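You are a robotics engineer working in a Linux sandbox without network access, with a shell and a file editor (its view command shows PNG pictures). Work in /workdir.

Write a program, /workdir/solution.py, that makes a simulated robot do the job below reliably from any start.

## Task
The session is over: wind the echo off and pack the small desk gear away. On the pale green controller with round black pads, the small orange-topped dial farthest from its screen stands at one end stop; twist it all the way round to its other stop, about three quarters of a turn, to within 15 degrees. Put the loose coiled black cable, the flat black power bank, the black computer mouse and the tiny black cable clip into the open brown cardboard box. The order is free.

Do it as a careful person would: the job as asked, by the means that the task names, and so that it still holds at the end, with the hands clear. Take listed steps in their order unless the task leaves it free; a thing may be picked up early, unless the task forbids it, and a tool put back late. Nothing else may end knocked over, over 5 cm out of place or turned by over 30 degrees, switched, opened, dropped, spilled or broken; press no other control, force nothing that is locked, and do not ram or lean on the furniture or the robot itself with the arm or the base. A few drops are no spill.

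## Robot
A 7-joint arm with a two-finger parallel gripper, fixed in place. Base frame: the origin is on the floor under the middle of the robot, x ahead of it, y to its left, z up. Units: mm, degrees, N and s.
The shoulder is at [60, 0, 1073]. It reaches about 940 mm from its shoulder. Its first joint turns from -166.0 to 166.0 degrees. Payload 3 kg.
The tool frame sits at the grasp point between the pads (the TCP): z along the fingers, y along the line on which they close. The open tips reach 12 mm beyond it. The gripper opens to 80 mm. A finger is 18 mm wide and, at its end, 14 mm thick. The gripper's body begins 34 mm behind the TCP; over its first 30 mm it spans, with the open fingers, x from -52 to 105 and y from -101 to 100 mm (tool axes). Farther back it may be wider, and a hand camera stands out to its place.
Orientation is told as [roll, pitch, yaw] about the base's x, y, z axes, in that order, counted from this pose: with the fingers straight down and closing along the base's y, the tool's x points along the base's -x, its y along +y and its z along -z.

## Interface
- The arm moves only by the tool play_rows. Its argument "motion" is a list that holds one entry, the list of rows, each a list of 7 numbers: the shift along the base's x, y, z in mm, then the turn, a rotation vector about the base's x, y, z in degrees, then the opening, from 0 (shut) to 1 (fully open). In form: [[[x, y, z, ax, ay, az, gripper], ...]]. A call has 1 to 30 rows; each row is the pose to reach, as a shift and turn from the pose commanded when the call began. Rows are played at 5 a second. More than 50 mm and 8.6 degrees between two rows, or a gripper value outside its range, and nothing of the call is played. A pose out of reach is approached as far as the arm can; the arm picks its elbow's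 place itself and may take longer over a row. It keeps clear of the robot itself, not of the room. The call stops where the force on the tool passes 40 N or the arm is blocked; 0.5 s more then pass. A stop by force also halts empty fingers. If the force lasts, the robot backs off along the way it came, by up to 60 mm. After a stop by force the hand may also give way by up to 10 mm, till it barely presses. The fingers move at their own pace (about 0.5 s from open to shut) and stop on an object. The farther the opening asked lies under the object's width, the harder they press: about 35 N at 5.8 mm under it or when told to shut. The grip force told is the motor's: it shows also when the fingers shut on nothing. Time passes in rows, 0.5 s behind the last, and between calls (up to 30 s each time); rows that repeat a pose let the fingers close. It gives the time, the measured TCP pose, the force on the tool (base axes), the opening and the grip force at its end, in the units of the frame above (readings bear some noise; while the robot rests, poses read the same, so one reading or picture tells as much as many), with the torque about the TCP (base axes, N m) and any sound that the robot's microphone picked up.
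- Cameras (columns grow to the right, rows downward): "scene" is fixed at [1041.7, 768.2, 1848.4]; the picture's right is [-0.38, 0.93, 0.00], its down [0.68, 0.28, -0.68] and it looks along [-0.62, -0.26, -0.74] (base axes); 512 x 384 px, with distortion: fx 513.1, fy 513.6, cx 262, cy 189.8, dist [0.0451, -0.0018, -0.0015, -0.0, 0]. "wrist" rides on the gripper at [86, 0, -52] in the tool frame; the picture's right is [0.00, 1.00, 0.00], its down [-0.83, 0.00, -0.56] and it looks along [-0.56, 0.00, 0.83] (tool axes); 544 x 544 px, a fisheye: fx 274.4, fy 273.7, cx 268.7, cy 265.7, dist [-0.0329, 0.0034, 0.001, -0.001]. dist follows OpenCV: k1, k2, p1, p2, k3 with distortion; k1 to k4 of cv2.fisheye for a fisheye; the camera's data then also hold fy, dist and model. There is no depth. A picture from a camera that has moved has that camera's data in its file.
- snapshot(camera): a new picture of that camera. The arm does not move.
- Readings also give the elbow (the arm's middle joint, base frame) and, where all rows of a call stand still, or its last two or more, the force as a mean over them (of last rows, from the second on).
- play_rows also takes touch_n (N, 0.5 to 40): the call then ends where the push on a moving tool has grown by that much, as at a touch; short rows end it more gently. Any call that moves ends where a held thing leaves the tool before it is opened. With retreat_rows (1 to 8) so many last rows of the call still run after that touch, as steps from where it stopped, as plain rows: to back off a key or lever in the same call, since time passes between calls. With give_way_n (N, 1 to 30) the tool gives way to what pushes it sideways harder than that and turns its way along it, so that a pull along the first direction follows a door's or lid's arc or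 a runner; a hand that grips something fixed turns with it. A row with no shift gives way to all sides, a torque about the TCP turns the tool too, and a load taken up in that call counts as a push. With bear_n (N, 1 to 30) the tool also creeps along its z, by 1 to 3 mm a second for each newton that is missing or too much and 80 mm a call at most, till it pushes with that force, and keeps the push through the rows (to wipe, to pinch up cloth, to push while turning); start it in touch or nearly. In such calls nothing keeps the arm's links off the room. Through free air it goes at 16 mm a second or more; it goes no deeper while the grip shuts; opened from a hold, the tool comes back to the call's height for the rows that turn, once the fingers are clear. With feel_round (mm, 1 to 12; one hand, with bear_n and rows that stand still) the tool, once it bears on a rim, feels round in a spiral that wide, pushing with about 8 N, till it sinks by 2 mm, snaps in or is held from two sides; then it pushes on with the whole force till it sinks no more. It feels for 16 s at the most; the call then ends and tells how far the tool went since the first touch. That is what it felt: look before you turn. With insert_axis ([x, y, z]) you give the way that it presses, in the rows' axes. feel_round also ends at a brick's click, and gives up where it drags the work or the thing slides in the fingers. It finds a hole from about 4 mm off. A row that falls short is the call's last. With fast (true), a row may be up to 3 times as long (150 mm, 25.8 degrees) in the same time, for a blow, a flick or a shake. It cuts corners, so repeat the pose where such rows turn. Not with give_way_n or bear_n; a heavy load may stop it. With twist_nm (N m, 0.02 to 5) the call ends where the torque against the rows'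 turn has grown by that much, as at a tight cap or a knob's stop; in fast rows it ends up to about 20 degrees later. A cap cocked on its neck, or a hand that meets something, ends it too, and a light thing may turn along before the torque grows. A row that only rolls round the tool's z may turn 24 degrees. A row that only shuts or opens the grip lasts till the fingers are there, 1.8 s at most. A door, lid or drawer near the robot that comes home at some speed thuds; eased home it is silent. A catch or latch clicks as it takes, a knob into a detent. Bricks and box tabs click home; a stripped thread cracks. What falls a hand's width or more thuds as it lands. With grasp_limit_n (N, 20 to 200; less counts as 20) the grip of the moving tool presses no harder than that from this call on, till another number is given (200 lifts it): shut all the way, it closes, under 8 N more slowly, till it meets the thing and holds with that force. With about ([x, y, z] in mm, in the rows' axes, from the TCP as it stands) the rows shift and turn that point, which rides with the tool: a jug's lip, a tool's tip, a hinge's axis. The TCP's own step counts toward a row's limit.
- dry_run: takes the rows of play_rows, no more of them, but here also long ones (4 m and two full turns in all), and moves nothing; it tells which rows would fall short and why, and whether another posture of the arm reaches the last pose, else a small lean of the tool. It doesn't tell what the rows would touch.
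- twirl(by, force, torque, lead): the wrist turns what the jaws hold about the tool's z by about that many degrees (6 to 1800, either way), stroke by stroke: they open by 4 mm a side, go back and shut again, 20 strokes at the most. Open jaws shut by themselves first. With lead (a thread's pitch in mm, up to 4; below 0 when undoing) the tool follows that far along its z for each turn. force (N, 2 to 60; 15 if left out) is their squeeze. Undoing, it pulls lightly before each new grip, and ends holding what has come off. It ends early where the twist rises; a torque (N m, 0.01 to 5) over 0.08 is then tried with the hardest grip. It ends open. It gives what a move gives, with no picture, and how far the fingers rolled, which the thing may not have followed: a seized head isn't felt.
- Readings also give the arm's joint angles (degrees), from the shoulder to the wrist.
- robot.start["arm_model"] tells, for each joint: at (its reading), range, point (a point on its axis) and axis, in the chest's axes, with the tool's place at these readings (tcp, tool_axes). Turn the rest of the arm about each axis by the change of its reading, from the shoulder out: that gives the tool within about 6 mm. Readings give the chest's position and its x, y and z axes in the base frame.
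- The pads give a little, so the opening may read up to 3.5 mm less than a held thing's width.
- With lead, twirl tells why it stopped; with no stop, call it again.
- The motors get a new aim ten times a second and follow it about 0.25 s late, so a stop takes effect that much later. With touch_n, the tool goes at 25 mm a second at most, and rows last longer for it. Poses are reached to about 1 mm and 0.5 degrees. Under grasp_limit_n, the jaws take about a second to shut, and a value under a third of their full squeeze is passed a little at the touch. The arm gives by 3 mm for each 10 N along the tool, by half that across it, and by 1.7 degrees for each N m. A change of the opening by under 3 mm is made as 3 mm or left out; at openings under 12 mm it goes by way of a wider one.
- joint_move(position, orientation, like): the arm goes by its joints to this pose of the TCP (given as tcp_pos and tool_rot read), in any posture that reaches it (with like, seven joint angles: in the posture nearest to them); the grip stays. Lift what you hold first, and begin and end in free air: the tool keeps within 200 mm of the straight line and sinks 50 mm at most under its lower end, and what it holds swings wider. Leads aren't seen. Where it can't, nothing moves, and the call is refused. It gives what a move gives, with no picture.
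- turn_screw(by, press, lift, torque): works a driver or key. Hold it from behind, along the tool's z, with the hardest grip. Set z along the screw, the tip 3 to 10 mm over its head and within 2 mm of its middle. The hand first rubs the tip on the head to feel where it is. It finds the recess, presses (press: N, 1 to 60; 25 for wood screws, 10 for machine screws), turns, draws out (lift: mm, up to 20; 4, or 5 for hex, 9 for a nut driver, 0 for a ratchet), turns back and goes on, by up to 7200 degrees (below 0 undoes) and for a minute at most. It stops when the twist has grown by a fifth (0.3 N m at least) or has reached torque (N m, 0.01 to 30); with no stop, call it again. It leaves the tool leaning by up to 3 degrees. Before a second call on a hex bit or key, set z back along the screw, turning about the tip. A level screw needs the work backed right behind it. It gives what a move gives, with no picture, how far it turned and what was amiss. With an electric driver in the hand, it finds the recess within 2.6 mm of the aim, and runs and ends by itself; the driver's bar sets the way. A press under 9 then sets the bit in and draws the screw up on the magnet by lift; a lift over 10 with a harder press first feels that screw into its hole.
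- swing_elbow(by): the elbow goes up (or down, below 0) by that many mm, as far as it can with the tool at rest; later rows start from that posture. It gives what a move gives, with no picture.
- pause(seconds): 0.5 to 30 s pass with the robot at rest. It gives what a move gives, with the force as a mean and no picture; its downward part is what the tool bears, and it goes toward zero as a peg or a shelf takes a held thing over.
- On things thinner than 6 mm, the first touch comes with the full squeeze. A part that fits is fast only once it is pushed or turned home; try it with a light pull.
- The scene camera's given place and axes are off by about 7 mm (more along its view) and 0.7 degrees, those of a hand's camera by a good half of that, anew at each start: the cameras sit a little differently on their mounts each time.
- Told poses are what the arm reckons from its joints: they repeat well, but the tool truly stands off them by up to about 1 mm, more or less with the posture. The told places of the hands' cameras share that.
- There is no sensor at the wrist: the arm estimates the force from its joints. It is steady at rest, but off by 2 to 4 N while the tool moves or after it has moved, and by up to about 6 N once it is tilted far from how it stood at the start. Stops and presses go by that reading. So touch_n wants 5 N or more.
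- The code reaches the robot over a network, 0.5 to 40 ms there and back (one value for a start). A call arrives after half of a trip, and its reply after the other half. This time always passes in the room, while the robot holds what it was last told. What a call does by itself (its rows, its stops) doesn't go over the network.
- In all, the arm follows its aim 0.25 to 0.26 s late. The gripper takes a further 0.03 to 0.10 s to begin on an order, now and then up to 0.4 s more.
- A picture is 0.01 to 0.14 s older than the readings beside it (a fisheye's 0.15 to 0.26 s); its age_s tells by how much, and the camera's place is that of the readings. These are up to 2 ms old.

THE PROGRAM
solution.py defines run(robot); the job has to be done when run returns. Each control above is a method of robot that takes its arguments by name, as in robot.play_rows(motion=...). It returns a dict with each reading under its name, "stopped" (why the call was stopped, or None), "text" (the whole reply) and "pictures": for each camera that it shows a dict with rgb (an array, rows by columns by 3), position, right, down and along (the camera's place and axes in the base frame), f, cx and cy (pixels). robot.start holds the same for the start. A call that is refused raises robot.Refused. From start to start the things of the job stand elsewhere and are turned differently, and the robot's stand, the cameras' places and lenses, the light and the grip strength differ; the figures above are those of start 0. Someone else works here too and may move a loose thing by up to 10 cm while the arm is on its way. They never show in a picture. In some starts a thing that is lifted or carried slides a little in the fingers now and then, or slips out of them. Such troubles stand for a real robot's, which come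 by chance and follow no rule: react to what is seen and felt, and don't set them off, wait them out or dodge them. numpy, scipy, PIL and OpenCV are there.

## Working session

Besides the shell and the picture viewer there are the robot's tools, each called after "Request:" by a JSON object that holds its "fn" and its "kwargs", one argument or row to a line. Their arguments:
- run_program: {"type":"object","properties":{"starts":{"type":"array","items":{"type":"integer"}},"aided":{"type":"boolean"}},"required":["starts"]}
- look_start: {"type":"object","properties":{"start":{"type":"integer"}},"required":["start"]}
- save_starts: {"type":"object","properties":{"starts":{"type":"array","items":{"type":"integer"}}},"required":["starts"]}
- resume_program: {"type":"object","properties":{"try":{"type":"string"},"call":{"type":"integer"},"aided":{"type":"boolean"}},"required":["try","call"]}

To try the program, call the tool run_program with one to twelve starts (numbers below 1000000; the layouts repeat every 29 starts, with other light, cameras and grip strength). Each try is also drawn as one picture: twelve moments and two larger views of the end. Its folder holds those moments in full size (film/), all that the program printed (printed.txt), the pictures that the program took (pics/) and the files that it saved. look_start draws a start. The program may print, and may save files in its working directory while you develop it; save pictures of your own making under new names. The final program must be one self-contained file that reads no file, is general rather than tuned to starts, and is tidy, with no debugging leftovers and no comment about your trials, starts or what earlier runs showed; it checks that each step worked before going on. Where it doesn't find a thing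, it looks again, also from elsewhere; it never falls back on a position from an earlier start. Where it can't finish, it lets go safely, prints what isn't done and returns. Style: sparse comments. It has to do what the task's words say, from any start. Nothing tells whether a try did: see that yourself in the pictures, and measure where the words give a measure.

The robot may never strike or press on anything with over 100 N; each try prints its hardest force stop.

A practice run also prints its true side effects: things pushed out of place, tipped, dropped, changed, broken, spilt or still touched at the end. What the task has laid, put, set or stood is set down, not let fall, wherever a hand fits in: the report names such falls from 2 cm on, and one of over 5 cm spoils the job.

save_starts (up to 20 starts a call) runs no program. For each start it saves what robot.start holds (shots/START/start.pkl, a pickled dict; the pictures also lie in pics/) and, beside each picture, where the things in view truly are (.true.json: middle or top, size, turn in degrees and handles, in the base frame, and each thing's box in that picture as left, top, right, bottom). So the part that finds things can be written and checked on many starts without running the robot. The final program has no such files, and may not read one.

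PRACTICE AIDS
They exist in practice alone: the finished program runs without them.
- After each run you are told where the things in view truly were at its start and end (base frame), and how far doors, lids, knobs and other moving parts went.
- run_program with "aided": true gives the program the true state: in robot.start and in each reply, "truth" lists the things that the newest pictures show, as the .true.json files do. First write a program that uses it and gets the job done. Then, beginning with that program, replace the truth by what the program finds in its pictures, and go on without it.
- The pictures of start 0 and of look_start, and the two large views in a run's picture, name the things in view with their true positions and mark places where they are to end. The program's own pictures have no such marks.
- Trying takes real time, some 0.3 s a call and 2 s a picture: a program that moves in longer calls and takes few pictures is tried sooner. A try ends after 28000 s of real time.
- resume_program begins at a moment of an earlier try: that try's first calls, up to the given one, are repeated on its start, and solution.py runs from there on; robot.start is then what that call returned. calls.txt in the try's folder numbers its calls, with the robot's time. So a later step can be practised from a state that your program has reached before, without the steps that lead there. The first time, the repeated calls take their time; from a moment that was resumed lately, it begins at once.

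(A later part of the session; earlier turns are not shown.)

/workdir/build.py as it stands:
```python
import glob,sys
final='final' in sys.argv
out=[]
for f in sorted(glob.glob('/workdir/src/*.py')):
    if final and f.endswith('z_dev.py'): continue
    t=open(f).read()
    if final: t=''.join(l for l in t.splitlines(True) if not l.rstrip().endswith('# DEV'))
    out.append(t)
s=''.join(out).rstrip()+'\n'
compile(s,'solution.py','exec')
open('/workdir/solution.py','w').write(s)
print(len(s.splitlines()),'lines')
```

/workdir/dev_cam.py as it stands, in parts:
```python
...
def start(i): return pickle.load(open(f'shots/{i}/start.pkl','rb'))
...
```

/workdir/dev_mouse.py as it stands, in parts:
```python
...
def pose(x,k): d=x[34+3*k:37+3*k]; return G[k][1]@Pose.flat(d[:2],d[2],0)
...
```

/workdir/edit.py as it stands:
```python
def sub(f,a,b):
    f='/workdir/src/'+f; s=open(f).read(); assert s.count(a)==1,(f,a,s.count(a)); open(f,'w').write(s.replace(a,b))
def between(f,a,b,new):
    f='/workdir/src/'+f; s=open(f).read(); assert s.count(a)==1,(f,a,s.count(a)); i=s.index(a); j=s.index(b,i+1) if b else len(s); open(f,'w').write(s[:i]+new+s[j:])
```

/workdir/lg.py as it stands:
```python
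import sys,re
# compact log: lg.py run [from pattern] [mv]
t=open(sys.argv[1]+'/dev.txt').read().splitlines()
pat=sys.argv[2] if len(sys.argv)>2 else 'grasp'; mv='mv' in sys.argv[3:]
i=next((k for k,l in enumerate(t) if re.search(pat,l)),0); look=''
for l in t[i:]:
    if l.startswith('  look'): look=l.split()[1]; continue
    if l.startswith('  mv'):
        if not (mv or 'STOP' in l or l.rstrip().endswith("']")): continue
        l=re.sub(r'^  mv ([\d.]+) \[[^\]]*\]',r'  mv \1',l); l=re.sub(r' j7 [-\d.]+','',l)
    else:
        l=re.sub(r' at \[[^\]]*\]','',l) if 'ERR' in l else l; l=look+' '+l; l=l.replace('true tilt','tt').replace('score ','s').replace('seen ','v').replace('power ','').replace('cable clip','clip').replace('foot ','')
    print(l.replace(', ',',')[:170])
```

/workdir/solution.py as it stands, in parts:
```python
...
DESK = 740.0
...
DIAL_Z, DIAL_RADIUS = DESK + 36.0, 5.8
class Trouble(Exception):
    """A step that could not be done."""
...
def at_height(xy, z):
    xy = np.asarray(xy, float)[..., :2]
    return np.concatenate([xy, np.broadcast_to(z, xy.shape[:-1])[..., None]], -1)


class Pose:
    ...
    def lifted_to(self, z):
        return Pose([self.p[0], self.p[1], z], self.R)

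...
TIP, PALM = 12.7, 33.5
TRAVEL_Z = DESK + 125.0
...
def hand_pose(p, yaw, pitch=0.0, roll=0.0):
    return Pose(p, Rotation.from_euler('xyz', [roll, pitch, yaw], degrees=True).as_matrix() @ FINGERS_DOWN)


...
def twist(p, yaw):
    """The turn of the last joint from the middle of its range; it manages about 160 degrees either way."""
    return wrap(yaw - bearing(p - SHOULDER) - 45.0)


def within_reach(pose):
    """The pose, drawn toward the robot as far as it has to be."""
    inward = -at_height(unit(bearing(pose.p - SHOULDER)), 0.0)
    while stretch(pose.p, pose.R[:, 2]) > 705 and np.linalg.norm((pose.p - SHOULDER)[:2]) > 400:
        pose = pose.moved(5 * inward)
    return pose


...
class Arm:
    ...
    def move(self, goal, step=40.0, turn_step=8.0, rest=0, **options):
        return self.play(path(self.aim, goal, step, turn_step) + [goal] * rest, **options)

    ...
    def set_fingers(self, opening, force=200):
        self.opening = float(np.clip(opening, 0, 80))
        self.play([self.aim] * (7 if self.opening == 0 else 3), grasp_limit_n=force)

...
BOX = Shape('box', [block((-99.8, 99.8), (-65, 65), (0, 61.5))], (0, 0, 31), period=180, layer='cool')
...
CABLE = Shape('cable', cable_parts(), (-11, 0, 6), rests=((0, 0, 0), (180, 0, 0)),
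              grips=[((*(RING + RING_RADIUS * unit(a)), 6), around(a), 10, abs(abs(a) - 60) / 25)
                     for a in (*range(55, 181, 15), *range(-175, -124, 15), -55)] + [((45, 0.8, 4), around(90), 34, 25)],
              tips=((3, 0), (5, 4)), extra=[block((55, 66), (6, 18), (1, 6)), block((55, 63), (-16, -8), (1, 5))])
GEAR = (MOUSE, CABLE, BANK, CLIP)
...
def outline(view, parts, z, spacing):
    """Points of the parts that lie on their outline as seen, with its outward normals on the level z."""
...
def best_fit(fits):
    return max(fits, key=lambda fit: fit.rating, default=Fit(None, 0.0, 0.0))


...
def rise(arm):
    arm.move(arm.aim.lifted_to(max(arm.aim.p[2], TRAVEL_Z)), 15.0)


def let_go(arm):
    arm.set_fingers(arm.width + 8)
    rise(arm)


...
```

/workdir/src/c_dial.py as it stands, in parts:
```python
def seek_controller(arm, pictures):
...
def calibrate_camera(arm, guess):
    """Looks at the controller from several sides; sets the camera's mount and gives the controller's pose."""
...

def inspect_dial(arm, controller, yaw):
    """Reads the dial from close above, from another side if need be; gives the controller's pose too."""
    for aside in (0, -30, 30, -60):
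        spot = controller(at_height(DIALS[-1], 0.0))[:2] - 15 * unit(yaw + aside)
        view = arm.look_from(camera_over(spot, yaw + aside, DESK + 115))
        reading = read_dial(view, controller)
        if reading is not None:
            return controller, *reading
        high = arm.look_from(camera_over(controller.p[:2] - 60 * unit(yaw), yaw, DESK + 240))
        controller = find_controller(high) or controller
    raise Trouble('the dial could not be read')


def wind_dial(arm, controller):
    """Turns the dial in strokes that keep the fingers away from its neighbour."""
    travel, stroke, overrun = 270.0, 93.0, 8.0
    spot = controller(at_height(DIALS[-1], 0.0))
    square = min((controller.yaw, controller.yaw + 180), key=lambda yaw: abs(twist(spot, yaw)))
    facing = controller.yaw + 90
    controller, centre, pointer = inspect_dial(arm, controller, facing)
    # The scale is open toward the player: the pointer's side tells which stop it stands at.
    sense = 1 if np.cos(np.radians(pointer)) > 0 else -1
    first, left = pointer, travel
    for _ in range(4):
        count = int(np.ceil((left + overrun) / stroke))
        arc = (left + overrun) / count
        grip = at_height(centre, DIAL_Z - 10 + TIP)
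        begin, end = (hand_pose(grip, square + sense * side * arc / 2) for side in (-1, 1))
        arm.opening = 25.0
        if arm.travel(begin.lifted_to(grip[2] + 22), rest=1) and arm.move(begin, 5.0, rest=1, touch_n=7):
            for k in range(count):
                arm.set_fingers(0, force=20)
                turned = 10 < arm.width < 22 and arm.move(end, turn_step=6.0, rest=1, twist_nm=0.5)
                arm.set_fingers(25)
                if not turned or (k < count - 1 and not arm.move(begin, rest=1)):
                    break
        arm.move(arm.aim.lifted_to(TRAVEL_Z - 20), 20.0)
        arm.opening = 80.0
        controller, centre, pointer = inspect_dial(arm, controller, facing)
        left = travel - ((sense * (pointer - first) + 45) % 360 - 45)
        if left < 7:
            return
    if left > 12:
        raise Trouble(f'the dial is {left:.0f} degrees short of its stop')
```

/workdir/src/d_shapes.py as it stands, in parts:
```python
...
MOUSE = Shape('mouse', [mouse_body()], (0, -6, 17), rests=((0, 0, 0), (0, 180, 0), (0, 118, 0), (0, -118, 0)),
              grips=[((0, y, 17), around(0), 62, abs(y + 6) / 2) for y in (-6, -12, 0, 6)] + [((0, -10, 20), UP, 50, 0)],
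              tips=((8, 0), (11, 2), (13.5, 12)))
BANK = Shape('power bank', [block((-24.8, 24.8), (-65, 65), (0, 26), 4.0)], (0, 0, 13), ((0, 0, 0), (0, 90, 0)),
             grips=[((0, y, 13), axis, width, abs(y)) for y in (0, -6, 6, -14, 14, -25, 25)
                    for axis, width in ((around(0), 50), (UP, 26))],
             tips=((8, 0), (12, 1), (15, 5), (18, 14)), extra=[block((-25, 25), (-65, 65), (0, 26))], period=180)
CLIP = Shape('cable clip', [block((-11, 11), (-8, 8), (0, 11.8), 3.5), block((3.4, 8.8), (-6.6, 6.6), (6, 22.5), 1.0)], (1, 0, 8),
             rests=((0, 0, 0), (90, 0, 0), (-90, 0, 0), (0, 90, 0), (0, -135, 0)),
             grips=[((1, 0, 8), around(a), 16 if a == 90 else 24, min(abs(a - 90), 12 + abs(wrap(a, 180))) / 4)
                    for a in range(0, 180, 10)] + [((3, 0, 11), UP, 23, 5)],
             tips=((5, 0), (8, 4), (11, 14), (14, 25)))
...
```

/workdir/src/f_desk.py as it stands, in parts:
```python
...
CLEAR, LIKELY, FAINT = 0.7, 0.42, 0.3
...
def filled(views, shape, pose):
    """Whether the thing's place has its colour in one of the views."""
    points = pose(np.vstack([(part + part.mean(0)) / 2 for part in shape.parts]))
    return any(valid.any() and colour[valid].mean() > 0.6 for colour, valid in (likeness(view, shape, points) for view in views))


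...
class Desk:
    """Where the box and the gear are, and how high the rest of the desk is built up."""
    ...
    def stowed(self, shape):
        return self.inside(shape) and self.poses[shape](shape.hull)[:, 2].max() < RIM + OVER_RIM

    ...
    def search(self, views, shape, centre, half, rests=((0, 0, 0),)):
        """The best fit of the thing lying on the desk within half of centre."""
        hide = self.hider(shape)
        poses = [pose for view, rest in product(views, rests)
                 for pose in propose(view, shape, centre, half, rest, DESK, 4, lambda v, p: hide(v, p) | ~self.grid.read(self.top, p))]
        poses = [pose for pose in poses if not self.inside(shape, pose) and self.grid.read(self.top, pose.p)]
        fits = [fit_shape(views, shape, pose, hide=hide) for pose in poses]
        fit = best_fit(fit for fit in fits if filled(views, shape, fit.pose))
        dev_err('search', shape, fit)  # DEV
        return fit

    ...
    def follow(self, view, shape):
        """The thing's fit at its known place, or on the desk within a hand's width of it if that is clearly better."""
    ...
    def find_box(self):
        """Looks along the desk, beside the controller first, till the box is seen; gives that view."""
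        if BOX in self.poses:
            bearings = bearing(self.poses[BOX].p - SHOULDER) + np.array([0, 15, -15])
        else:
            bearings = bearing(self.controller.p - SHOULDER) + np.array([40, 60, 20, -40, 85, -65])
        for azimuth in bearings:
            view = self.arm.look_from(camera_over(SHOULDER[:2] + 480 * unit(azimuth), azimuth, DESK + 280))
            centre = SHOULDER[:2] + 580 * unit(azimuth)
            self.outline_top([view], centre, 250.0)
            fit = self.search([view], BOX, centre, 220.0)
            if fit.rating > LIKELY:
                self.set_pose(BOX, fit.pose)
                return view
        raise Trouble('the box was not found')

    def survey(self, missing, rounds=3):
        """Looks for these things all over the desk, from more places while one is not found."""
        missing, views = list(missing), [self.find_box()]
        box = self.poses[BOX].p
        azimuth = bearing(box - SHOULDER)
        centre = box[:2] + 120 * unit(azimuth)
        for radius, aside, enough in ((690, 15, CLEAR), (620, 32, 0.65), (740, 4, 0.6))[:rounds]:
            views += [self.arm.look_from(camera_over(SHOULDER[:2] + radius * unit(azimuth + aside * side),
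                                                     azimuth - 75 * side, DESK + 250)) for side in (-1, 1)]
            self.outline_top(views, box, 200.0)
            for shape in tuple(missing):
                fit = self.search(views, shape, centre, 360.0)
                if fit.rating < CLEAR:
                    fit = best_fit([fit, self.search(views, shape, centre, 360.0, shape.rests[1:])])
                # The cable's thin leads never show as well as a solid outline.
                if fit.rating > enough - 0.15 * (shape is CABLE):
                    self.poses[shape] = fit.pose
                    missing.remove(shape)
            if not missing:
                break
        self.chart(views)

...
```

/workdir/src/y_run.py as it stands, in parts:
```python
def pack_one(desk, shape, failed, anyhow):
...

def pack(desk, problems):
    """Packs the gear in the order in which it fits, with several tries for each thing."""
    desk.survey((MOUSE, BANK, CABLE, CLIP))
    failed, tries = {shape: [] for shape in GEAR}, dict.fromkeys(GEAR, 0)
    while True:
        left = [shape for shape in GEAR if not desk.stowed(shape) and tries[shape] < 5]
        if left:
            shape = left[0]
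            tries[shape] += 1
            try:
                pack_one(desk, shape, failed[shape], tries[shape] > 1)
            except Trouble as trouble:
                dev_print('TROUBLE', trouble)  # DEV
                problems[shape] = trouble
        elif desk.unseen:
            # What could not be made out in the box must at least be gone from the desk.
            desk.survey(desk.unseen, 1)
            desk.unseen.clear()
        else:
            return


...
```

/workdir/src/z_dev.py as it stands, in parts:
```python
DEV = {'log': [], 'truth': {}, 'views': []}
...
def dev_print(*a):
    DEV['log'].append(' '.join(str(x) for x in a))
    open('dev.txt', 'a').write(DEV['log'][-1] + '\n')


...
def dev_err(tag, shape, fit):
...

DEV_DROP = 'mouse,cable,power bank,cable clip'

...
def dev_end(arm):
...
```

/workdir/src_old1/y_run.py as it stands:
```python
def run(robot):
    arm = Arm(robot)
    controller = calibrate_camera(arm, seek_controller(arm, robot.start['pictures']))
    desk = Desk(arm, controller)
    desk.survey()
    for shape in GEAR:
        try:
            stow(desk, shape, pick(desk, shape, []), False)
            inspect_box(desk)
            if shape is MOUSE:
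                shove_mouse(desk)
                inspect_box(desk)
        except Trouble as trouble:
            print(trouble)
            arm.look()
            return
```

```bash
cd /workdir; ls runs/012_start2; python lg.py runs/012_start2 grasp mv | grep -vE "^[0-9]* (held|   in hand)" | head -150
```

```text
calls.txt
dev.txt
film
film.png
pics
printed.txt
solution.py
view001.pkl
view002.pkl
view003.pkl
view004.pkl
view005.pkl
view006.pkl
view007.pkl
view008.pkl
view009.pkl
view010.pkl
view011.pkl
view012.pkl
view013.pkl
view014.pkl
view015.pkl
view016.pkl
view017.pkl
view018.pkl
view019.pkl
view020.pkl
view021.pkl
view022.pkl
view023.pkl
view024.pkl
view025.pkl
view026.pkl
view027.pkl
view028.pkl
view029.pkl
view030.pkl
view031.pkl
view032.pkl
view033.pkl
view034.pkl
view035.pkl
view036.pkl
view037.pkl
view038.pkl
view039.pkl
view040.pkl
view041.pkl
view042.pkl
view043.pkl
view044.pkl
view045.pkl
view046.pkl
view047.pkl
view048.pkl
view049.pkl
view050.pkl
view051.pkl
view052.pkl
view053.pkl
view054.pkl
view055.pkl
view056.pkl
view057.pkl
view058.pkl
view059.pkl
view060.pkl
view061.pkl
view062.pkl
view063.pkl
view064.pkl
view065.pkl
view066.pkl
view067.pkl
view068.pkl
view069.pkl
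view070.pkl
view071.pkl
view072.pkl
view073.pkl
view074.pkl
view075.pkl
view076.pkl
 grasp mouse [ 69.4 623.7 763.6] -251 6 80 8.0
  mv 65.6 [69.3,623.7,864.5] [0.1,6.1,109.1] w 80.0 0.0 F [0.6,-1.2,-1.5]   
10 follow mouse yaw -161.9 tilt 0.0 s0.87 v1.00 ERR [1.1,-0.4,0.5] -1.9 tt 0 [740.0,783.0]
10 follow bank yaw -225.5 tilt 0.0 s0.92 v1.00 ERR [0.5,-1.9,-0.0] -0.5 tt 0 [740.0,766.0]
10 grasp mouse [ 71.  622.9 763.6] -252 6 80 8.5
  mv 66.8 [70.6,623.7,864.7] [0.1,6.1,108.1] w 80.0 0.0 F [0.2,-0.5,0.2]   
  mv 69.9 [70.5,623.3,814.5] [0.1,6.1,108.1] w 80.0 0.2 F [1.1,-1.4,0.4] {'touch_n': 8}  
11 follow mouse yaw -162.4 tilt 0.0 s0.79 v1.00 ERR [1.5,-0.3,0.5] -2.4 tt 0 [740.0,783.0]
  mv 72.9 [70.6,623.3,763.9] [0.1,6.1,108.1] w 80.0 0.1 F [1.0,-2.0,1.6] {'touch_n': 8}  
  mv 75.1 [70.7,623.4,763.9] [0.0,6.1,108.1] w 60.8 33.7 F [0.9,-2.0,1.7] {'grasp_limit_n': 200}  
  mv 77.6 [70.7,623.2,852.0] [0.0,6.1,108.1] w 60.8 33.8 F [-0.1,-0.9,-2.6]   
12 spot mouse [190.5 434.6 769.5] 52 0 3.5 10 [ 6.  6.  0. 10.]
  mv 82.4 [190.2,434.8,851.9] [-0.1,-0.1,51.7] w 60.7 33.4 F [-0.8,-2.1,-1.4]   
  mv 83.7 [190.1,434.9,851.9] [-0.2,-0.1,51.8] w 74.7 0.0 F [-0.6,-1.5,0.0] {'grasp_limit_n': 200}  
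  mv 86.1 [190.1,434.9,851.9] [-0.2,0.0,51.8] w 0.0 17.7 F [-0.6,-1.4,0.1] {'grasp_limit_n': 200}  
12 DROP mouse 0
  mv 87.2 [190.1,434.9,851.9] [-0.2,0.0,51.8] w 0.0 17.7 F [-0.5,-1.5,0.1]   
13 TROUBLE the mouse slipped out of the fingers
  mv 90.6 [221.9,402.4,909.7] [0.3,-0.1,-36.8] w 79.9 0.0 F [0.1,-2.5,1.2]   
  mv 93.8 [222.5,467.5,910.3] [-0.1,0.1,44.5] w 79.9 0.1 F [1.6,-3.3,0.7]   
  mv 97.2 [157.3,467.7,910.0] [-0.3,0.0,134.5] w 79.9 0.0 F [-0.5,0.0,-0.2]   
  mv 100.6 [157.2,403.1,909.8] [0.2,0.2,-135.5] w 79.9 0.0 F [0.8,-1.5,1.8]   
17 search mouse None
17 fallen mouse yaw -216.7 tilt 10.3 s0.79 v4.00 ERR [1.5,-0.4,-0.1] 0.3 tt 0 [744.0,787.0]
  mv 131.8 [132.7,416.7,910.1] [0.2,0.2,-135.4] w 79.9 0.0 F [-0.1,-1.8,-1.5]   
18 follow box yaw -225.3 tilt 0.0 s0.64 v1.00 ERR [0.3,-0.1,0.0] -0.3 tt 0 [740.0,802.0]
18 search box yaw -225.3 tilt 0.0 s0.64 v1.00 ERR [0.3,-0.1,0.0] -0.3 tt 0 [740.0,802.0]
18 follow mouse yaw -217.5 tilt 10.3 s0.84 v1.00 ERR [1.6,-1.0,-0.1] -0.5 tt 0 [744.0,787.0]
  mv 135.4 [147.8,467.5,851.9] [0.0,0.0,141.7] w 39.9 0.1 F [-0.4,-3.0,2.1]   
  mv 139.5 [148.2,467.3,771.7] [0.0,0.0,141.7] w 39.9 0.0 F [0.2,-0.4,-0.3] {'touch_n': 7}  
  mv 143.1 [184.7,430.8,771.6] [0.0,0.0,141.7] w 39.9 0.1 F [0.0,-2.5,1.4] {'touch_n': 8}  
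  mv 144.0 [180.9,434.0,771.6] [0.0,0.0,141.7] w 39.9 0.0 F [-0.2,-2.0,-0.5]   
  mv 145.9 [181.1,433.5,864.8] [0.0,0.0,141.7] w 39.9 0.0 F [1.0,-1.5,0.3]   
  mv 147.5 [133.9,482.0,910.0] [-0.1,0.0,134.6] w 79.9 0.0 F [1.4,-2.8,1.5]   
19 follow box yaw -225.4 tilt 0.0 s0.65 v1.00 ERR [0.2,-0.4,-0.0] -0.4 tt 0 [740.0,802.0]
19 search box None
19 follow cable yaw -214.8 tilt 0.0 s0.64 v1.00 ERR [-0.0,-1.6,-0.0] -1.8 tt 0 [740.0,754.0]
19 search cable yaw -214.6 tilt 0.0 s0.64 v1.00 ERR [-1.1,-1.6,0.0] -1.6 tt 0 [740.0,754.0]
19 follow mouse yaw -224.7 tilt 10.3 s0.87 v1.00 ERR [2.3,-1.2,-0.1] 0.3 tt 0 [744.0,787.0]
19 grasp cable [322.  481.  755.7] -129 0 28 5.8
  mv 152.7 [321.5,480.8,864.9] [0.1,-0.3,-128.8] w 79.9 0.0 F [-0.4,-0.8,0.3]   
20 follow box yaw -225.3 tilt 0.0 s0.55 v0.83 ERR [-1.4,0.2,0.0] -0.3 tt 0 [740.0,802.0]
20 search box yaw -225.3 tilt 0.0 s0.55 v0.83 ERR [-1.4,0.2,0.0] -0.3 tt 0 [740.0,802.0]
20 follow cable yaw -212.9 tilt 0.0 s0.65 v1.00 ERR [-0.8,0.9,-0.0] 0.1 tt 0 [740.0,754.0]
20 search cable yaw -212.9 tilt 0.0 s0.65 v1.00 ERR [-0.8,0.9,0.0] 0.1 tt 0 [740.0,754.0]
20 follow bank yaw -227.4 tilt 0.0 s0.77 v0.70 ERR [1.6,1.1,-0.0] -2.4 tt 0 [740.0,766.0]
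20 follow clip yaw -97.8 tilt 0.0 s0.98 v1.00 ERR [-0.2,-0.0,0.5] -0.8 tt 0 [740.0,763.0]
20 grasp cable [323.  483.3 755.7] -128 0 28 6.3
  mv 155.8 [323.0,483.8,865.1] [0.1,-0.2,-127.9] w 27.6 0.1 F [0.9,-1.9,0.5]   
  mv 160.1 [322.7,483.4,784.5] [0.1,-0.2,-127.9] w 27.6 0.1 F [-0.9,-1.6,0.5] {'touch_n': 8}  
21 follow cable yaw -212.3 tilt 0.0 s0.50 v0.90 ERR [-1.0,0.6,0.0] 0.7 tt 0 [740.0,754.0]
21 search cable yaw -212.3 tilt 0.0 s0.50 v0.90 ERR [-1.0,0.6,0.0] 0.7 tt 0 [740.0,754.0]
  mv 163.8 [322.9,483.6,755.7] [0.1,-0.3,-127.9] w 27.6 0.1 F [1.0,-1.5,0.9] {'touch_n': 8}  
  mv 165.9 [322.8,483.6,755.6] [0.1,-0.3,-127.9] w 12.6 34.2 F [1.0,-1.5,0.7] {'grasp_limit_n': 200}  
  mv 168.7 [322.5,483.4,852.0] [0.2,-0.2,-127.9] w 12.6 34.0 F [0.2,-2.4,0.6]   
22 spot cable [195.  462.4 773.8] -99 0 16.5 37 [16.5 16.5  0.   6. ]
  mv 172.1 [264.8,473.6,851.7] [-0.1,0.0,-114.9] w 12.6 34.1 F [1.1,-1.3,-0.7]   
  mv 173.4 [264.9,473.7,851.8] [-0.1,0.0,-114.9] w 26.6 0.1 F [1.3,-1.1,-0.3] {'grasp_limit_n': 200}  
  mv 175.6 [264.9,473.7,851.8] [-0.1,0.0,-114.9] w 0.0 26.6 F [1.3,-1.3,-0.2] {'grasp_limit_n': 200}  
22 DROP cable 71
  mv 177.1 [194.7,462.3,852.3] [0.1,0.2,-99.7] w 0.0 26.4 F [1.5,-1.2,-1.1]   
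23 TROUBLE the cable slipped out of the fingers
  mv 181.7 [212.1,445.5,882.2] [0.2,0.0,104.1] w 79.6 0.0 F [-1.1,-0.8,-0.3]   
  mv 186.2 [227.1,429.6,910.2] [0.1,-0.2,-36.3] w 79.6 0.0 F [0.5,-2.1,0.2]   
  mv 189.4 [227.0,495.0,909.9] [0.0,-0.3,44.8] w 79.6 0.1 F [0.0,-2.2,0.3]   
  mv 192.8 [162.4,495.5,910.2] [0.0,0.0,134.7] w 79.6 0.1 F [1.0,-2.0,0.7]   
  mv 196.3 [162.1,430.0,910.4] [0.1,0.2,-135.4] w 79.6 0.1 F [1.4,-2.0,0.4]   
27 search cable yaw -5.9 tilt 180.0 s0.39 v3.06 ERR [2.9,3.6,-15.0] -177.9 tt 148 [728.0,795.0]
27 fallen cable yaw -2.4 tilt 147.2 s0.76 v2.84 ERR [1.0,0.6,-2.1] -174.4 tt 148 [728.0,795.0]
27 grasp cable [260.8 549.7 775.1] -97 21 28 28.5
  mv 228.4 [260.6,549.7,864.8] [-7.9,19.7,-100.0] w 79.6 0.0 F [0.3,-3.0,-0.6]   
28 follow box yaw -225.3 tilt 0.0 s0.73 v0.48 ERR [-2.0,-0.6,-0.0] -0.3 tt 0 [740.0,802.0]
28 search box None
28 follow cable yaw -0.4 tilt 147.2 s0.60 v0.83 ERR [-0.6,-0.2,-2.1] -172.4 tt 148 [728.0,795.0]
28 search cable None
28 follow bank yaw -225.5 tilt 0.0 s0.96 v0.87 ERR [-0.2,0.8,-0.0] -0.5 tt 0 [740.0,766.0]
28 follow clip yaw -96.4 tilt 0.0 s0.98 v1.00 ERR [-0.6,-1.3,0.5] 0.6 tt 0 [740.0,763.0]
28 grasp cable [259.7 550.6 775.1] -95 21 28 29.2
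  mv 233.7 [259.5,550.7,865.0] [-7.9,19.6,-98.2] w 27.6 0.1 F [1.4,-3.2,-0.2]   
  mv 236.6 [259.9,550.8,817.9] [-7.9,19.6,-98.2] w 27.6 0.1 F [1.7,-1.5,0.4] {'touch_n': 8}  
29 follow cable yaw 0.6 tilt 147.2 s0.49 v0.78 ERR [0.1,-0.1,-2.1] -171.4 tt 148 [728.0,795.0]
29 search cable None
  mv 240.7 [259.6,551.0,775.1] [-7.9,19.6,-98.2] w 27.6 0.1 F [0.7,-3.3,-0.1] {'touch_n': 8}  
  mv 242.8 [259.6,551.0,775.0] [-7.8,19.6,-98.1] w 12.8 33.5 F [0.4,-3.0,0.0] {'grasp_limit_n': 200}  
  mv 245.2 [259.5,550.1,858.5] [-7.9,19.6,-98.1] w 12.8 33.7 F [0.8,-2.8,0.3]   
30 spot cable [161.9 417.6 782.8] -180 0 4.5 12 [ 4.5  4.5  0.  11. ]
  mv 252.1 [161.5,418.3,860.5] [0.1,-0.1,179.8] w 12.8 33.8 F [0.6,-1.6,0.4]   
31 place box yaw -215.0 tilt 0.0 s0.66 v0.61 ERR [1.3,-0.2,0.0] -0.0 tt 0 [740.0,802.0]
  mv 254.9 [133.4,481.2,910.0] [0.1,0.0,134.9] w 12.8 33.6 F [0.0,-2.1,-0.2]   
32 follow box yaw -215.0 tilt 0.0 s0.57 v0.83 ERR [0.5,-0.5,-0.0] -0.0 tt 0 [740.0,802.0]
32 search box None
32 follow cable yaw -75.0 tilt 159.9 s0.04 v1.00 ERR [-15.6,-58.4,-64.2] -124.0 tt 168 [888.0,917.0]
32 search cable None
32 follow mouse yaw -217.1 tilt 10.3 s0.86 v1.00 ERR [2.6,-0.9,-0.1] -0.1 tt 0 [744.0,787.0]
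32 spot cable [151.5 405.4 778.3] -170 0 4.5 12 [ 6.  6.  0. 11.]
  mv 261.5 [150.8,405.4,858.4] [-0.1,0.0,-170.3] w 12.8 34.1 F [1.1,-2.0,-1.1]   
33 place box yaw -215.0 tilt 0.0 s0.69 v0.69 ERR [0.9,-0.5,0.0] -0.0 tt 0 [740.0,802.0]
33 spot cable [151.2 406.2 777.3] -170 0 4.5 12 [ 5.  5.  0. 10.]
  mv 265.9 [151.1,406.3,857.2] [-0.1,-0.1,-170.3] w 12.8 34.0 F [-0.1,-1.2,0.0]   
  mv 269.9 [151.1,406.8,782.5] [-1.0,0.0,-170.3] w 13.6 33.6 F [1.8,-2.5,3.8] {'touch_n': 7}  
  mv 270.6 [151.0,406.8,782.5] [-1.0,0.0,-170.3] w 13.6 34.1 F [1.6,-2.4,3.7] {'touch_n': 6}  
  mv 271.7 [150.8,406.2,777.1] [0.0,0.0,-170.3] w 13.1 33.5 F [0.1,-0.4,0.9] {'touch_n': 7}  
33    down,fall 4.3
  mv 273.1 [150.8,406.2,777.1] [0.0,0.0,-170.3] w 21.1 0.0 F [0.3,0.0,1.2] {'grasp_limit_n': 200}  
  mv 274.8 [151.1,406.4,864.7] [-0.1,-0.1,-170.3] w 21.1 0.1 F [-0.3,-0.6,0.4]   
  mv 276.9 [116.2,459.8,909.8] [0.1,0.1,145.1] w 80.0 0.1 F [1.3,-2.0,-0.2]   
34 follow box yaw -215.6 tilt 0.0 s0.65 v1.00 ERR [-0.4,-0.6,-0.0] -0.6 tt 0 [740.0,802.0]
34 search box None
34 follow mouse yaw -217.9 tilt 10.3 s0.85 v1.00 ERR [2.6,-1.5,-0.1] 0.1 tt 0 [744.0,787.0]
34 follow cable yaw -60.1 tilt 180.0 s0.45 v1.00 ERR [-1.7,-1.5,3.0] -170.1 tt 180 [744.0,758.0]
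34 grasp bank [254.4 636.4 760.7] 44 0 68 0.0
  mv 281.1 [254.3,636.5,864.6] [0.0,0.1,44.5] w 80.0 0.0 F [-0.8,-2.7,1.5]   
35 follow bank yaw -225.4 tilt 0.0 s0.82 v1.00 ERR [1.8,2.0,-0.0] -0.4 tt 0 [740.0,766.0]
35 follow clip yaw -95.8 tilt 0.0 s0.97 v1.00 ERR [-0.6,-1.2,0.5] 1.2 tt 0 [740.0,763.0]
35 grasp bank [256.8 638.  760.7] 45 0 68 0.5
  mv 282.3 [256.3,638.6,864.9] [0.0,0.1,44.5] w 68.0 0.1 F [-0.7,-1.4,0.5]   
  mv 286.1 [256.3,638.3,796.7] [0.0,0.0,44.5] w 68.0 0.1 F [-0.8,-2.0,0.8] {'touch_n': 8}  
36 follow bank yaw -225.4 tilt 0.0 s0.74 v1.00 ERR [3.2,3.2,-0.0] -0.4 tt 0 [740.0,766.0]
  mv 288.5 [256.8,638.4,760.7] [0.0,0.0,44.5] w 68.0 0.0 F [0.8,-3.1,1.4] {'touch_n': 8}  
  mv 290.6 [256.8,638.4,760.8] [-0.1,0.0,44.5] w 49.8 34.1 F [-0.3,-1.6,1.4] {'grasp_limit_n': 200}  
  mv 293.2 [256.8,637.6,851.7] [0.0,0.0,44.5] w 49.8 34.1 F [0.9,-2.9,-2.7]   
37 spot bank [129.8 451.7 785.7] -216 0 0.0 21 [21. 13.  7. 10.]
  mv 298.9 [186.0,526.5,852.0] [-0.2,-0.1,103.1] w 49.7 33.8 F [-0.1,-0.6,-1.5]   
  mv 302.1 [139.0,452.7,851.8] [0.1,0.1,141.5] w 49.7 34.1 F [0.0,-2.5,-1.6]   
  mv 303.4 [138.8,453.5,851.9] [0.1,0.1,141.4] w 63.7 0.1 F [0.9,-1.5,0.0] {'grasp_limit_n': 200}  
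  mv 305.7 [138.8,453.5,852.0] [0.1,0.1,141.4] w 0.0 23.7 F [1.0,-1.5,-0.2] {'grasp_limit_n': 200}  
37 DROP bank 7
  mv 306.9 [135.3,447.9,851.9] [0.1,0.1,144.5] w 0.0 23.8 F [0.9,-2.2,0.5]   
38 TROUBLE the bank slipped out of the fingers
  mv 311.5 [168.8,423.3,904.9] [0.3,-0.1,-14.2] w 80.0 0.0 F [-0.3,-0.9,0.5]   
  mv 312.8 [172.7,421.3,909.7] [0.2,-0.1,-30.1] w 80.0 0.1 F [0.3,-2.4,0.2]   
  mv 316.0 [161.6,485.8,909.5] [0.0,-0.2,54.4] w 80.0 0.2 F [1.3,-1.6,0.7]   
  mv 319.4 [97.8,475.2,910.4] [0.0,0.2,144.4] w 80.0 0.2 F [1.5,-1.2,0.0]   
  mv 322.8 [108.2,410.6,910.3] [0.0,0.0,-125.7] w 80.0 0.1 F [1.0,-2.1,-1.0]   
42 search bank None
42 fallen bank yaw -216.2 tilt 3.6 s0.42 v1.61 ERR [-37.7,18.6,16.8] 88.8 tt 0 [758.0,784.0]
  mv 340.6 [180.2,553.1,1019.8] [0.1,0.1,77.7] w 80.0 0.1 F [1.6,-2.0,1.2]   
  mv 341.5 [180.3,553.0,1019.8] [0.1,0.0,77.9] w 80.0 0.1 F [1.6,-2.3,1.4]   
43 search box None
  mv 344.0 [32.7,565.3,1020.0] [0.1,0.0,92.6] w 80.0 0.0 F [0.6,-1.8,0.1]   
44 search box None
  mv 347.5 [319.6,502.8,1020.0] [0.1,0.0,62.7] w 80.0 0.1 F [0.0,-1.0,0.7]   
45 search box yaw -215.6 tilt 0.0 s0.88 v0.61 ERR [-0.9,2.1,-0.0] -0.6 tt 0 [740.0,802.0]
  mv 351.5 [295.1,654.2,990.1] [0.1,0.2,153.1] w 80.0 0.0 F [0.4,-3.4,-0.4]   
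  mv 356.1 [107.5,694.0,990.0] [0.1,-0.1,2.9] w 80.0 0.1 F [1.8,-1.2,1.2]   
  mv 356.8 [107.7,693.9,989.9] [0.1,-0.1,3.0] w 80.0 0.1 F [1.7,-1.4,1.2]   
47 search bank None
47 search bank yaw -251.7 tilt 90.0 s0.14 v3.00 ERR [22.3,270.1,-6.0] 53.3 tt 0 [758.0,784.0]
  mv 372.6 [178.8,474.8,910.2] [-0.1,-0.2,54.3] w 80.0 0.0 F [0.2,-0.7,0.8]   
48 follow box yaw -215.6 tilt 0.0 s0.59 v0.77 ERR [-0.6,-0.2,0.0] -0.6 tt 0 [740.0,802.0]
```

```bash
cd /workdir; python lg.py runs/012_start2 grasp | grep -vE "^[0-9]* (held|   in hand)" | awk '$1+0>=48' | grep -v "search .* None" | head -80
```

```text
48 follow box yaw -215.6 tilt 0.0 s0.59 v0.77 ERR [-0.6,-0.2,0.0] -0.6 tt 0 [740.0,802.0]
48 follow mouse yaw -220.3 tilt 10.3 s0.79 v1.00 ERR [2.2,-1.7,-0.1] -1.3 tt 0 [744.0,787.0]
48 follow cable yaw -51.2 tilt 180.0 s0.30 v0.71 ERR [-6.0,-2.5,3.0] -161.2 tt 180 [744.0,758.0]
48 follow bank yaw -215.3 tilt 3.6 s0.20 v0.55 ERR [-28.0,32.7,16.8] 89.7 tt 0 [758.0,784.0]
48 grasp clip [339.2 558.3 757.4] -11 12 42 7.0
49 follow clip yaw -95.5 tilt 0.0 s0.96 v1.00 ERR [-0.8,-0.4,0.5] 1.5 tt 0 [740.0,763.0]
49 grasp clip [339.8 559.8 757.4] -6 12 42 7.9
50 follow clip yaw -94.9 tilt 0.0 s0.93 v1.00 ERR [-0.2,-0.8,0.5] 2.1 tt 0 [740.0,763.0]
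51 spot clip [138.3 412.5 777.3] 42 0 0.0 10 [ 1.  1.  0. 23.]
51 DROP clip 59
52 TROUBLE the clip slipped out of the fingers
56 fallen clip yaw -205.5 tilt 108.6 s0.41 v2.13 ERR [-0.7,-83.5,-45.2] -170.5 tt 26 [775.0,807.0]
59 search box yaw -215.7 tilt 0.0 s0.90 v0.50 ERR [-0.8,1.8,-0.0] -0.7 tt 0 [740.0,802.0]
61 search clip yaw -30.1 tilt 0.0 s0.68 v2.00 ERR [-278.3,488.6,-39.5] 4.9 tt 26 [775.0,807.0]
61 search clip yaw -33.9 tilt 90.0 s0.64 v2.29 ERR [-269.6,482.9,-40.0] 1.1 tt 26 [775.0,807.0]
63 search clip yaw -36.6 tilt 0.0 s0.62 v4.10 ERR [-276.9,488.9,-39.5] -1.6 tt 26 [775.0,807.0]
63 search clip yaw -34.9 tilt 90.0 s0.62 v4.29 ERR [-269.0,482.9,-40.0] 0.1 tt 26 [775.0,807.0]
65 search clip yaw -32.2 tilt 0.0 s0.63 v5.00 ERR [-278.3,488.7,-39.5] 2.8 tt 26 [775.0,807.0]
65 search clip yaw -33.2 tilt 90.0 s0.63 v5.00 ERR [-279.6,490.0,-40.0] 1.8 tt 26 [775.0,807.0]
66 follow clip yaw -38.3 tilt 90.0 s0.51 v1.00 ERR [-278.6,488.2,-40.0] -3.3 tt 26 [775.0,807.0]
66 search clip yaw -20.3 tilt 90.0 s0.57 v1.00 ERR [-365.2,554.4,-43.0] 14.7 tt 26 [775.0,807.0]
66 drag clip None
66 TROUBLE there is no room to grasp the clip
67 follow clip yaw -37.6 tilt 90.0 s0.51 v1.00 ERR [-279.3,487.8,-40.0] -2.6 tt 26 [775.0,807.0]
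67 search clip yaw -210.8 tilt 90.0 s0.68 v0.71 ERR [-267.1,601.5,-40.0] -175.8 tt 26 [775.0,807.0]
67 drag clip None
67 TROUBLE there is no room to grasp the clip
68 follow clip yaw -194.0 tilt 90.0 s0.49 v1.00 ERR [-267.3,604.2,-40.0] -159.0 tt 26 [775.0,807.0]
68 search clip yaw -34.9 tilt 90.0 s0.66 v1.00 ERR [-363.2,544.5,-40.0] 0.1 tt 26 [775.0,807.0]
68 drag clip None
68 TROUBLE there is no room to grasp the clip
69 follow clip yaw -27.6 tilt 90.0 s0.56 v1.00 ERR [-367.7,545.6,-40.0] 7.4 tt 26 [775.0,807.0]
69 search clip yaw -140.8 tilt 90.0 s0.61 v1.00 ERR [-370.3,552.2,-43.0] -105.8 tt 26 [775.0,807.0]
69 drag clip None
69 TROUBLE there is no room to grasp the clip
72 search box yaw -215.7 tilt 0.0 s0.96 v0.48 ERR [-0.3,1.7,-0.0] -0.7 tt 0 [740.0,802.0]
76 END | mouse [64.0,2.0,765.0] tt0 top 787.0 | bank [-33.0,9.0,771.0] tt0 top 784.0 | clip [41.0,18.0,791.0] tt26 top 807.0 | cable [-25.0,8.0,751.0] tt180 top 758.0
```

```bash
cd /workdir; python lg.py runs/012_start7 grasp | grep -E "DROP|fallen|TROUBLE|END|down,|STOP|drag|aside|box|spot|grasp" | grep -v "search box None" | cut -c1-130 | head -90
```

```text
 grasp mouse [ 73.7 628.2 760.6] -224 6 80 6.0
10 grasp mouse [ 73.7 628.4 760.6] -224 6 80 6.1
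12 spot mouse [214.6 516.8 769.6] 61 0 8.5 18 [8.5 8.5 0.  8. ]
12 DROP mouse 48
13 TROUBLE the mouse slipped out of the fingers
17 fallen mouse yaw -16.0 tilt 117.6 s0.71 v4.00 ERR [1.1,-1.3,-0.0] 168.0 tt 119 [721.0,809.0]
18 follow box yaw -216.5 tilt 0.0 s0.63 v1.00 ERR [0.3,-2.0,-0.0] 0.5 tt 0 [740.0,802.0]
18 search box yaw -216.5 tilt 0.0 s0.63 v1.00 ERR [0.3,-2.0,-0.0] 0.5 tt 0 [740.0,802.0]
19 follow box yaw -216.4 tilt 0.0 s0.57 v0.93 ERR [1.2,-1.3,-0.0] -0.4 tt 0 [740.0,802.0]
19 search box yaw -216.4 tilt 0.0 s0.57 v0.93 ERR [1.2,-1.3,-0.0] -0.4 tt 0 [740.0,802.0]
20 follow box yaw -216.6 tilt 0.0 s0.55 v0.94 ERR [0.8,-1.2,-0.0] 0.4 tt 0 [740.0,802.0]
20 search box yaw -216.6 tilt 0.0 s0.55 v0.94 ERR [0.8,-1.2,-0.0] 0.4 tt 0 [740.0,802.0]
20 grasp cable [413.3 530.7 755.7] 59 0 28 4.0
21 grasp cable [414.1 532.9 755.7] 60 0 28 4.5
22 grasp cable [414.1 532.9 755.7] 60 0 28 4.0
23 grasp cable [464.2 565.9 757.6] -19 8 28 31.3
24 grasp cable [462.9 565.3 757.6] -19 8 28 26.5
26 spot cable [264.2 523.2 770.1] 35 0 9.5 19 [9.5 9.5 0.  9. ]
26 DROP cable 86
27 TROUBLE the cable slipped out of the fingers
31 fallen cable yaw -25.7 tilt 177.6 s0.65 v3.71 ERR [-0.5,-1.3,-1.9] 179.3 tt 180 [740.0,754.0]
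32 search box yaw -217.1 tilt 0.0 s0.68 v1.00 ERR [1.2,-1.4,-0.0] -0.1 tt 0 [740.0,802.0]
34 grasp cable [376.6 566.3 755.6] -120 6 28 12.1
35 follow box yaw -216.8 tilt 0.0 s0.52 v0.85 ERR [-0.4,-1.5,-0.0] 0.2 tt 0 [740.0,802.0]
35 search box yaw -216.8 tilt 0.0 s0.52 v0.85 ERR [-0.4,-1.5,-0.0] 0.2 tt 0 [740.0,802.0]
35 grasp cable [378.4 572.6 755.7] -109 0 28 9.6
37 spot cable [238.6 547.1 770.8] 23 0 11.5 20 [11.5 11.5  0.  12. ]
38 place box yaw -216.9 tilt 0.0 s0.49 v0.56 ERR [-0.3,-0.8,-0.0] 0.1 tt 0 [740.0,802.0]
38 spot cable [239.6 548.  771.2] 23 0 12.5 19 [12.5 12.5  0.  12. ]
38    down,fall 12.9
39 follow box yaw -217.0 tilt 0.0 s0.69 v0.97 ERR [0.5,-0.9,0.0] 0.0 tt 0 [740.0,802.0]
39 grasp bank [236.  686.1 764.7] -223 5 60 10.6
40 grasp bank [236.1 686.6 764.7] -223 5 60 10.7
42 aside bank [337.5 636.4 764.2] -223 6
42 TROUBLE there is no room for the bank in the box
42 grasp bank [335.1 637.7 764.7] -223 5 68 6.6
43 follow box yaw -216.8 tilt 0.0 s0.51 v0.63 ERR [0.1,-1.7,-0.0] 0.2 tt 0 [740.0,802.0]
43 grasp bank [336.7 636.1 764.7] -223 5 68 7.0
45 spot bank [251.5 502.9 781.7] -250 0 0.0 83 [37.  33.   3.6  4. ]
45 DROP bank 80
46 TROUBLE the bank slipped out of the fingers
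50 grasp bank [337.3 591.4 760.5] -227 10 44 8.2
51 follow box yaw -216.9 tilt 0.0 s0.37 v0.89 ERR [1.1,-1.9,-0.0] 0.1 tt 0 [740.0,802.0]
51 grasp bank [337.2 591.4 760.5] -226 10 44 8.3
53 spot bank [249.1 496.8 776.7] -181 0 0.0 30 [2. 2. 0. 9.]
54 place box yaw -216.9 tilt 0.0 s0.76 v0.62 ERR [1.0,-1.3,-0.0] 0.1 tt 0 [740.0,802.0]
54 spot bank [249.1 496.8 776.7] -181 0 0.0 30 [2. 2. 0. 9.]
54    down,fall -0.4
55 follow box yaw -216.8 tilt 0.0 s0.61 v0.96 ERR [0.6,-1.5,-0.0] 0.2 tt 0 [740.0,802.0]
55 grasp clip [262.4 743.6 757.7] -190 0 34 0.0
56 grasp clip [261.  744.5 757.7] -192 0 34 0.6
58 spot clip [247.6 548.9 775. ] -133 0 0.0 10 [ 0.  0.  0. 15.]
58 DROP clip 10
59 TROUBLE the clip slipped out of the fingers
63 fallen clip yaw -197.7 tilt 92.0 s0.60 v3.83 ERR [0.0,-1.5,1.5] 140.3 tt 90 [744.0,760.0]
66 TROUBLE the box was not found
70 fallen clip yaw 76.2 tilt 88.2 s0.69 v3.82 ERR [0.3,-1.6,1.0] 54.2 tt 90 [744.0,760.0]
73 TROUBLE the box was not found
77 fallen clip yaw -190.2 tilt 92.6 s0.69 v3.83 ERR [0.2,-1.8,0.9] 147.8 tt 90 [744.0,760.0]
80 TROUBLE the box was not found
84 fallen clip yaw 63.9 tilt 88.1 s0.67 v3.83 ERR [0.3,-1.6,-0.0] 41.9 tt 90 [744.0,760.0]
87 TROUBLE the box was not found
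```

```bash
cd /workdir; cp -r src src_old2; cat > e.py <<'EOF'
from edit import *
sub('z_dev.py', "DEV_DROP = 'mouse,cable,power bank,cable clip'", "DEV_DROP = ''")
sub('f_desk.py', """            fit = self.search([view], BOX, centre, 220.0)
""", """            fit = self.follow(view, BOX) if BOX in self.poses else best_fit([])
            if fit.rating < LIKELY:
                fit = self.search([view], BOX, centre, 220.0)
""")
sub('f_desk.py', """        fit = best_fit(fit for fit in fits if filled(views, shape, fit.pose))
        dev_err('search'""", """        fit = best_fit(fit for fit in fits if shape is BOX or filled(views, shape, fit.pose))
        dev_err('search'""")
sub('f_desk.py', """                # The cable's thin leads never show as well as a solid outline.
                if fit.rating > enough - 0.15 * (shape is CABLE):
""", """                stray = fit.pose and shape in self.lost_at and np.linalg.norm((fit.pose.p - self.lost_at[shape])[:2]) > 250
                # The cable's thin leads never show as well as a solid outline.
                if fit.rating > (0.8 if stray else enough) - 0.15 * (shape is CABLE):
""")
between('c_dial.py', "def wind_dial", None, '''def wind_dial(arm, controller):
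    """Turns the dial in strokes that keep the fingers away from its neighbour."""
    travel, stroke, overrun = 270.0, 93.0, 8.0
    controller, centre, pointer = inspect_dial(arm, controller)
    # The scale is open toward the player: the pointer's side tells which stop it stands at.
    sense = 1 if np.cos(np.radians(pointer)) > 0 else -1
    first, left = pointer, travel
    for _ in range(4):
        square = min((controller.yaw, controller.yaw + 180), key=lambda yaw: abs(twist(centre, yaw)))
        count = int(np.ceil((left + overrun) / stroke))
        arc = (left + overrun) / count
        grip = at_height(centre, DIAL_Z - 10 + TIP)
        begin, end = (hand_pose(grip, square + sense * side * arc / 2) for side in (-1, 1))
        arm.opening = 25.0
        if arm.travel(begin.lifted_to(grip[2] + 22), rest=1) and arm.move(begin, 5.0, rest=1, touch_n=7):
            for k in range(count):
                arm.set_fingers(0, force=20)
                turned = 10 < arm.width < 22 and arm.move(end, turn_step=6.0, rest=1, twist_nm=0.5)
                arm.set_fingers(25)
                if not turned or (k < count - 1 and not arm.move(begin, rest=1)):
                    break
        arm.move(arm.aim.lifted_to(TRAVEL_Z - 20), 20.0)
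        arm.opening = 80.0
        controller, centre, pointer = inspect_dial(arm, controller)
        left = travel - ((sense * (pointer - first) + 45) % 360 - 45)
        if left < 7:
            return
    if left > 12:
        raise Trouble(f'it is {left:.0f} degrees short of its stop')


''')
sub('c_dial.py', '''def inspect_dial(arm, controller, yaw):
    """Reads the dial from close above, from another side if need be; gives the controller's pose too."""
    for aside in (0, -30, 30, -60):
''', '''def inspect_dial(arm, controller):
    """Reads the dial from close above, from another side if need be; gives the controller's pose too."""
    for aside in (0, -30, 30, -60):
        yaw = controller.yaw + 90
''')
between('y_run.py', "def pack(desk", None, '''def pack(desk, undone):
    """Packs the gear in the order in which it fits, with several tries for each thing."""
    desk.survey(GEAR)
    failed, tries = {shape: [] for shape in GEAR}, dict.fromkeys(GEAR, 0)
    while True:
        for shape in filter(desk.stowed, GEAR):
            undone.pop(shape.name, None)
        left = [shape for shape in GEAR if not desk.stowed(shape)]
        for shape in left:
            undone.setdefault(shape.name, 'it is not down in the box')
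        shape = next((shape for shape in left if tries[shape] < 5), None)
        if shape:
            tries[shape] += 1
            try:
                pack_one(desk, shape, failed[shape], tries[shape] > 1)
            except Trouble as trouble:
                dev_print('TROUBLE', trouble)  # DEV
                undone[shape.name] = trouble
        elif desk.unseen:
            # What could not be made out in the box must at least be gone from the desk.
            desk.survey(desk.unseen, 1)
            desk.unseen.clear()
        else:
            return


def withdraw(arm):
    """Sets down whatever is still held and takes the open hand clear."""
    arm.aim = arm.tool
    if arm.opening == 0 and arm.width > 3:
        arm.move(arm.aim.lifted_to(DESK + TIP + 3), 4.0, touch_n=7)
        let_go(arm)
    rise(arm)
    arm.opening = 80.0
    arm.move(within_reach(arm.aim.lifted_to(max(arm.aim.p[2], DESK + 220))), rest=2)


def run(robot):
    arm = Arm(robot)
    undone = dict.fromkeys(['dial'] + [shape.name for shape in GEAR], 'the work did not get that far')
    try:
        controller = calibrate_camera(arm, seek_controller(arm, robot.start['pictures']))
        try:
            wind_dial(arm, controller)
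            del undone['dial']
        except Trouble as trouble:
            undone['dial'] = trouble
        pack(Desk(arm, controller), undone)
    except (Trouble, robot.Refused) as trouble:
        print('Stopped:', trouble)
    finally:
        withdraw(arm)
    for name, reason in undone.items():
        print(f'Not done, {name}: {reason}')
    dev_end(arm)  # DEV


''')
EOF
python e.py && python build.py && grep -n "survey((\|survey(GEAR" solution.py
```

```text
1556 lines
1441:    desk.survey(GEAR)
```

```bash
cd /workdir; cat > e.py <<'EOF'
from edit import *
sub('y_run.py', "desk.survey(GEAR)", "desk.survey((MOUSE, BANK, CABLE, CLIP))")
sub('y_run.py', "            wind_dial(arm, controller)\n", "            controller = wind_dial(arm, controller)\n")
sub('c_dial.py', """            return
    if left > 12:
        raise Trouble(f'it is {left:.0f} degrees short of its stop')
""", """            break
    if left > 12:
        raise Trouble(f'it is {left:.0f} degrees short of its stop')
    return controller
""")
sub('c_dial.py', '"""Turns the dial in strokes that keep the fingers away from its neighbour."""', '"""Turns the dial in strokes that keep the fingers away from its neighbour; gives the controller\'s pose."""')
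EOF
python e.py && python build.py
```

```text
1557 lines
```

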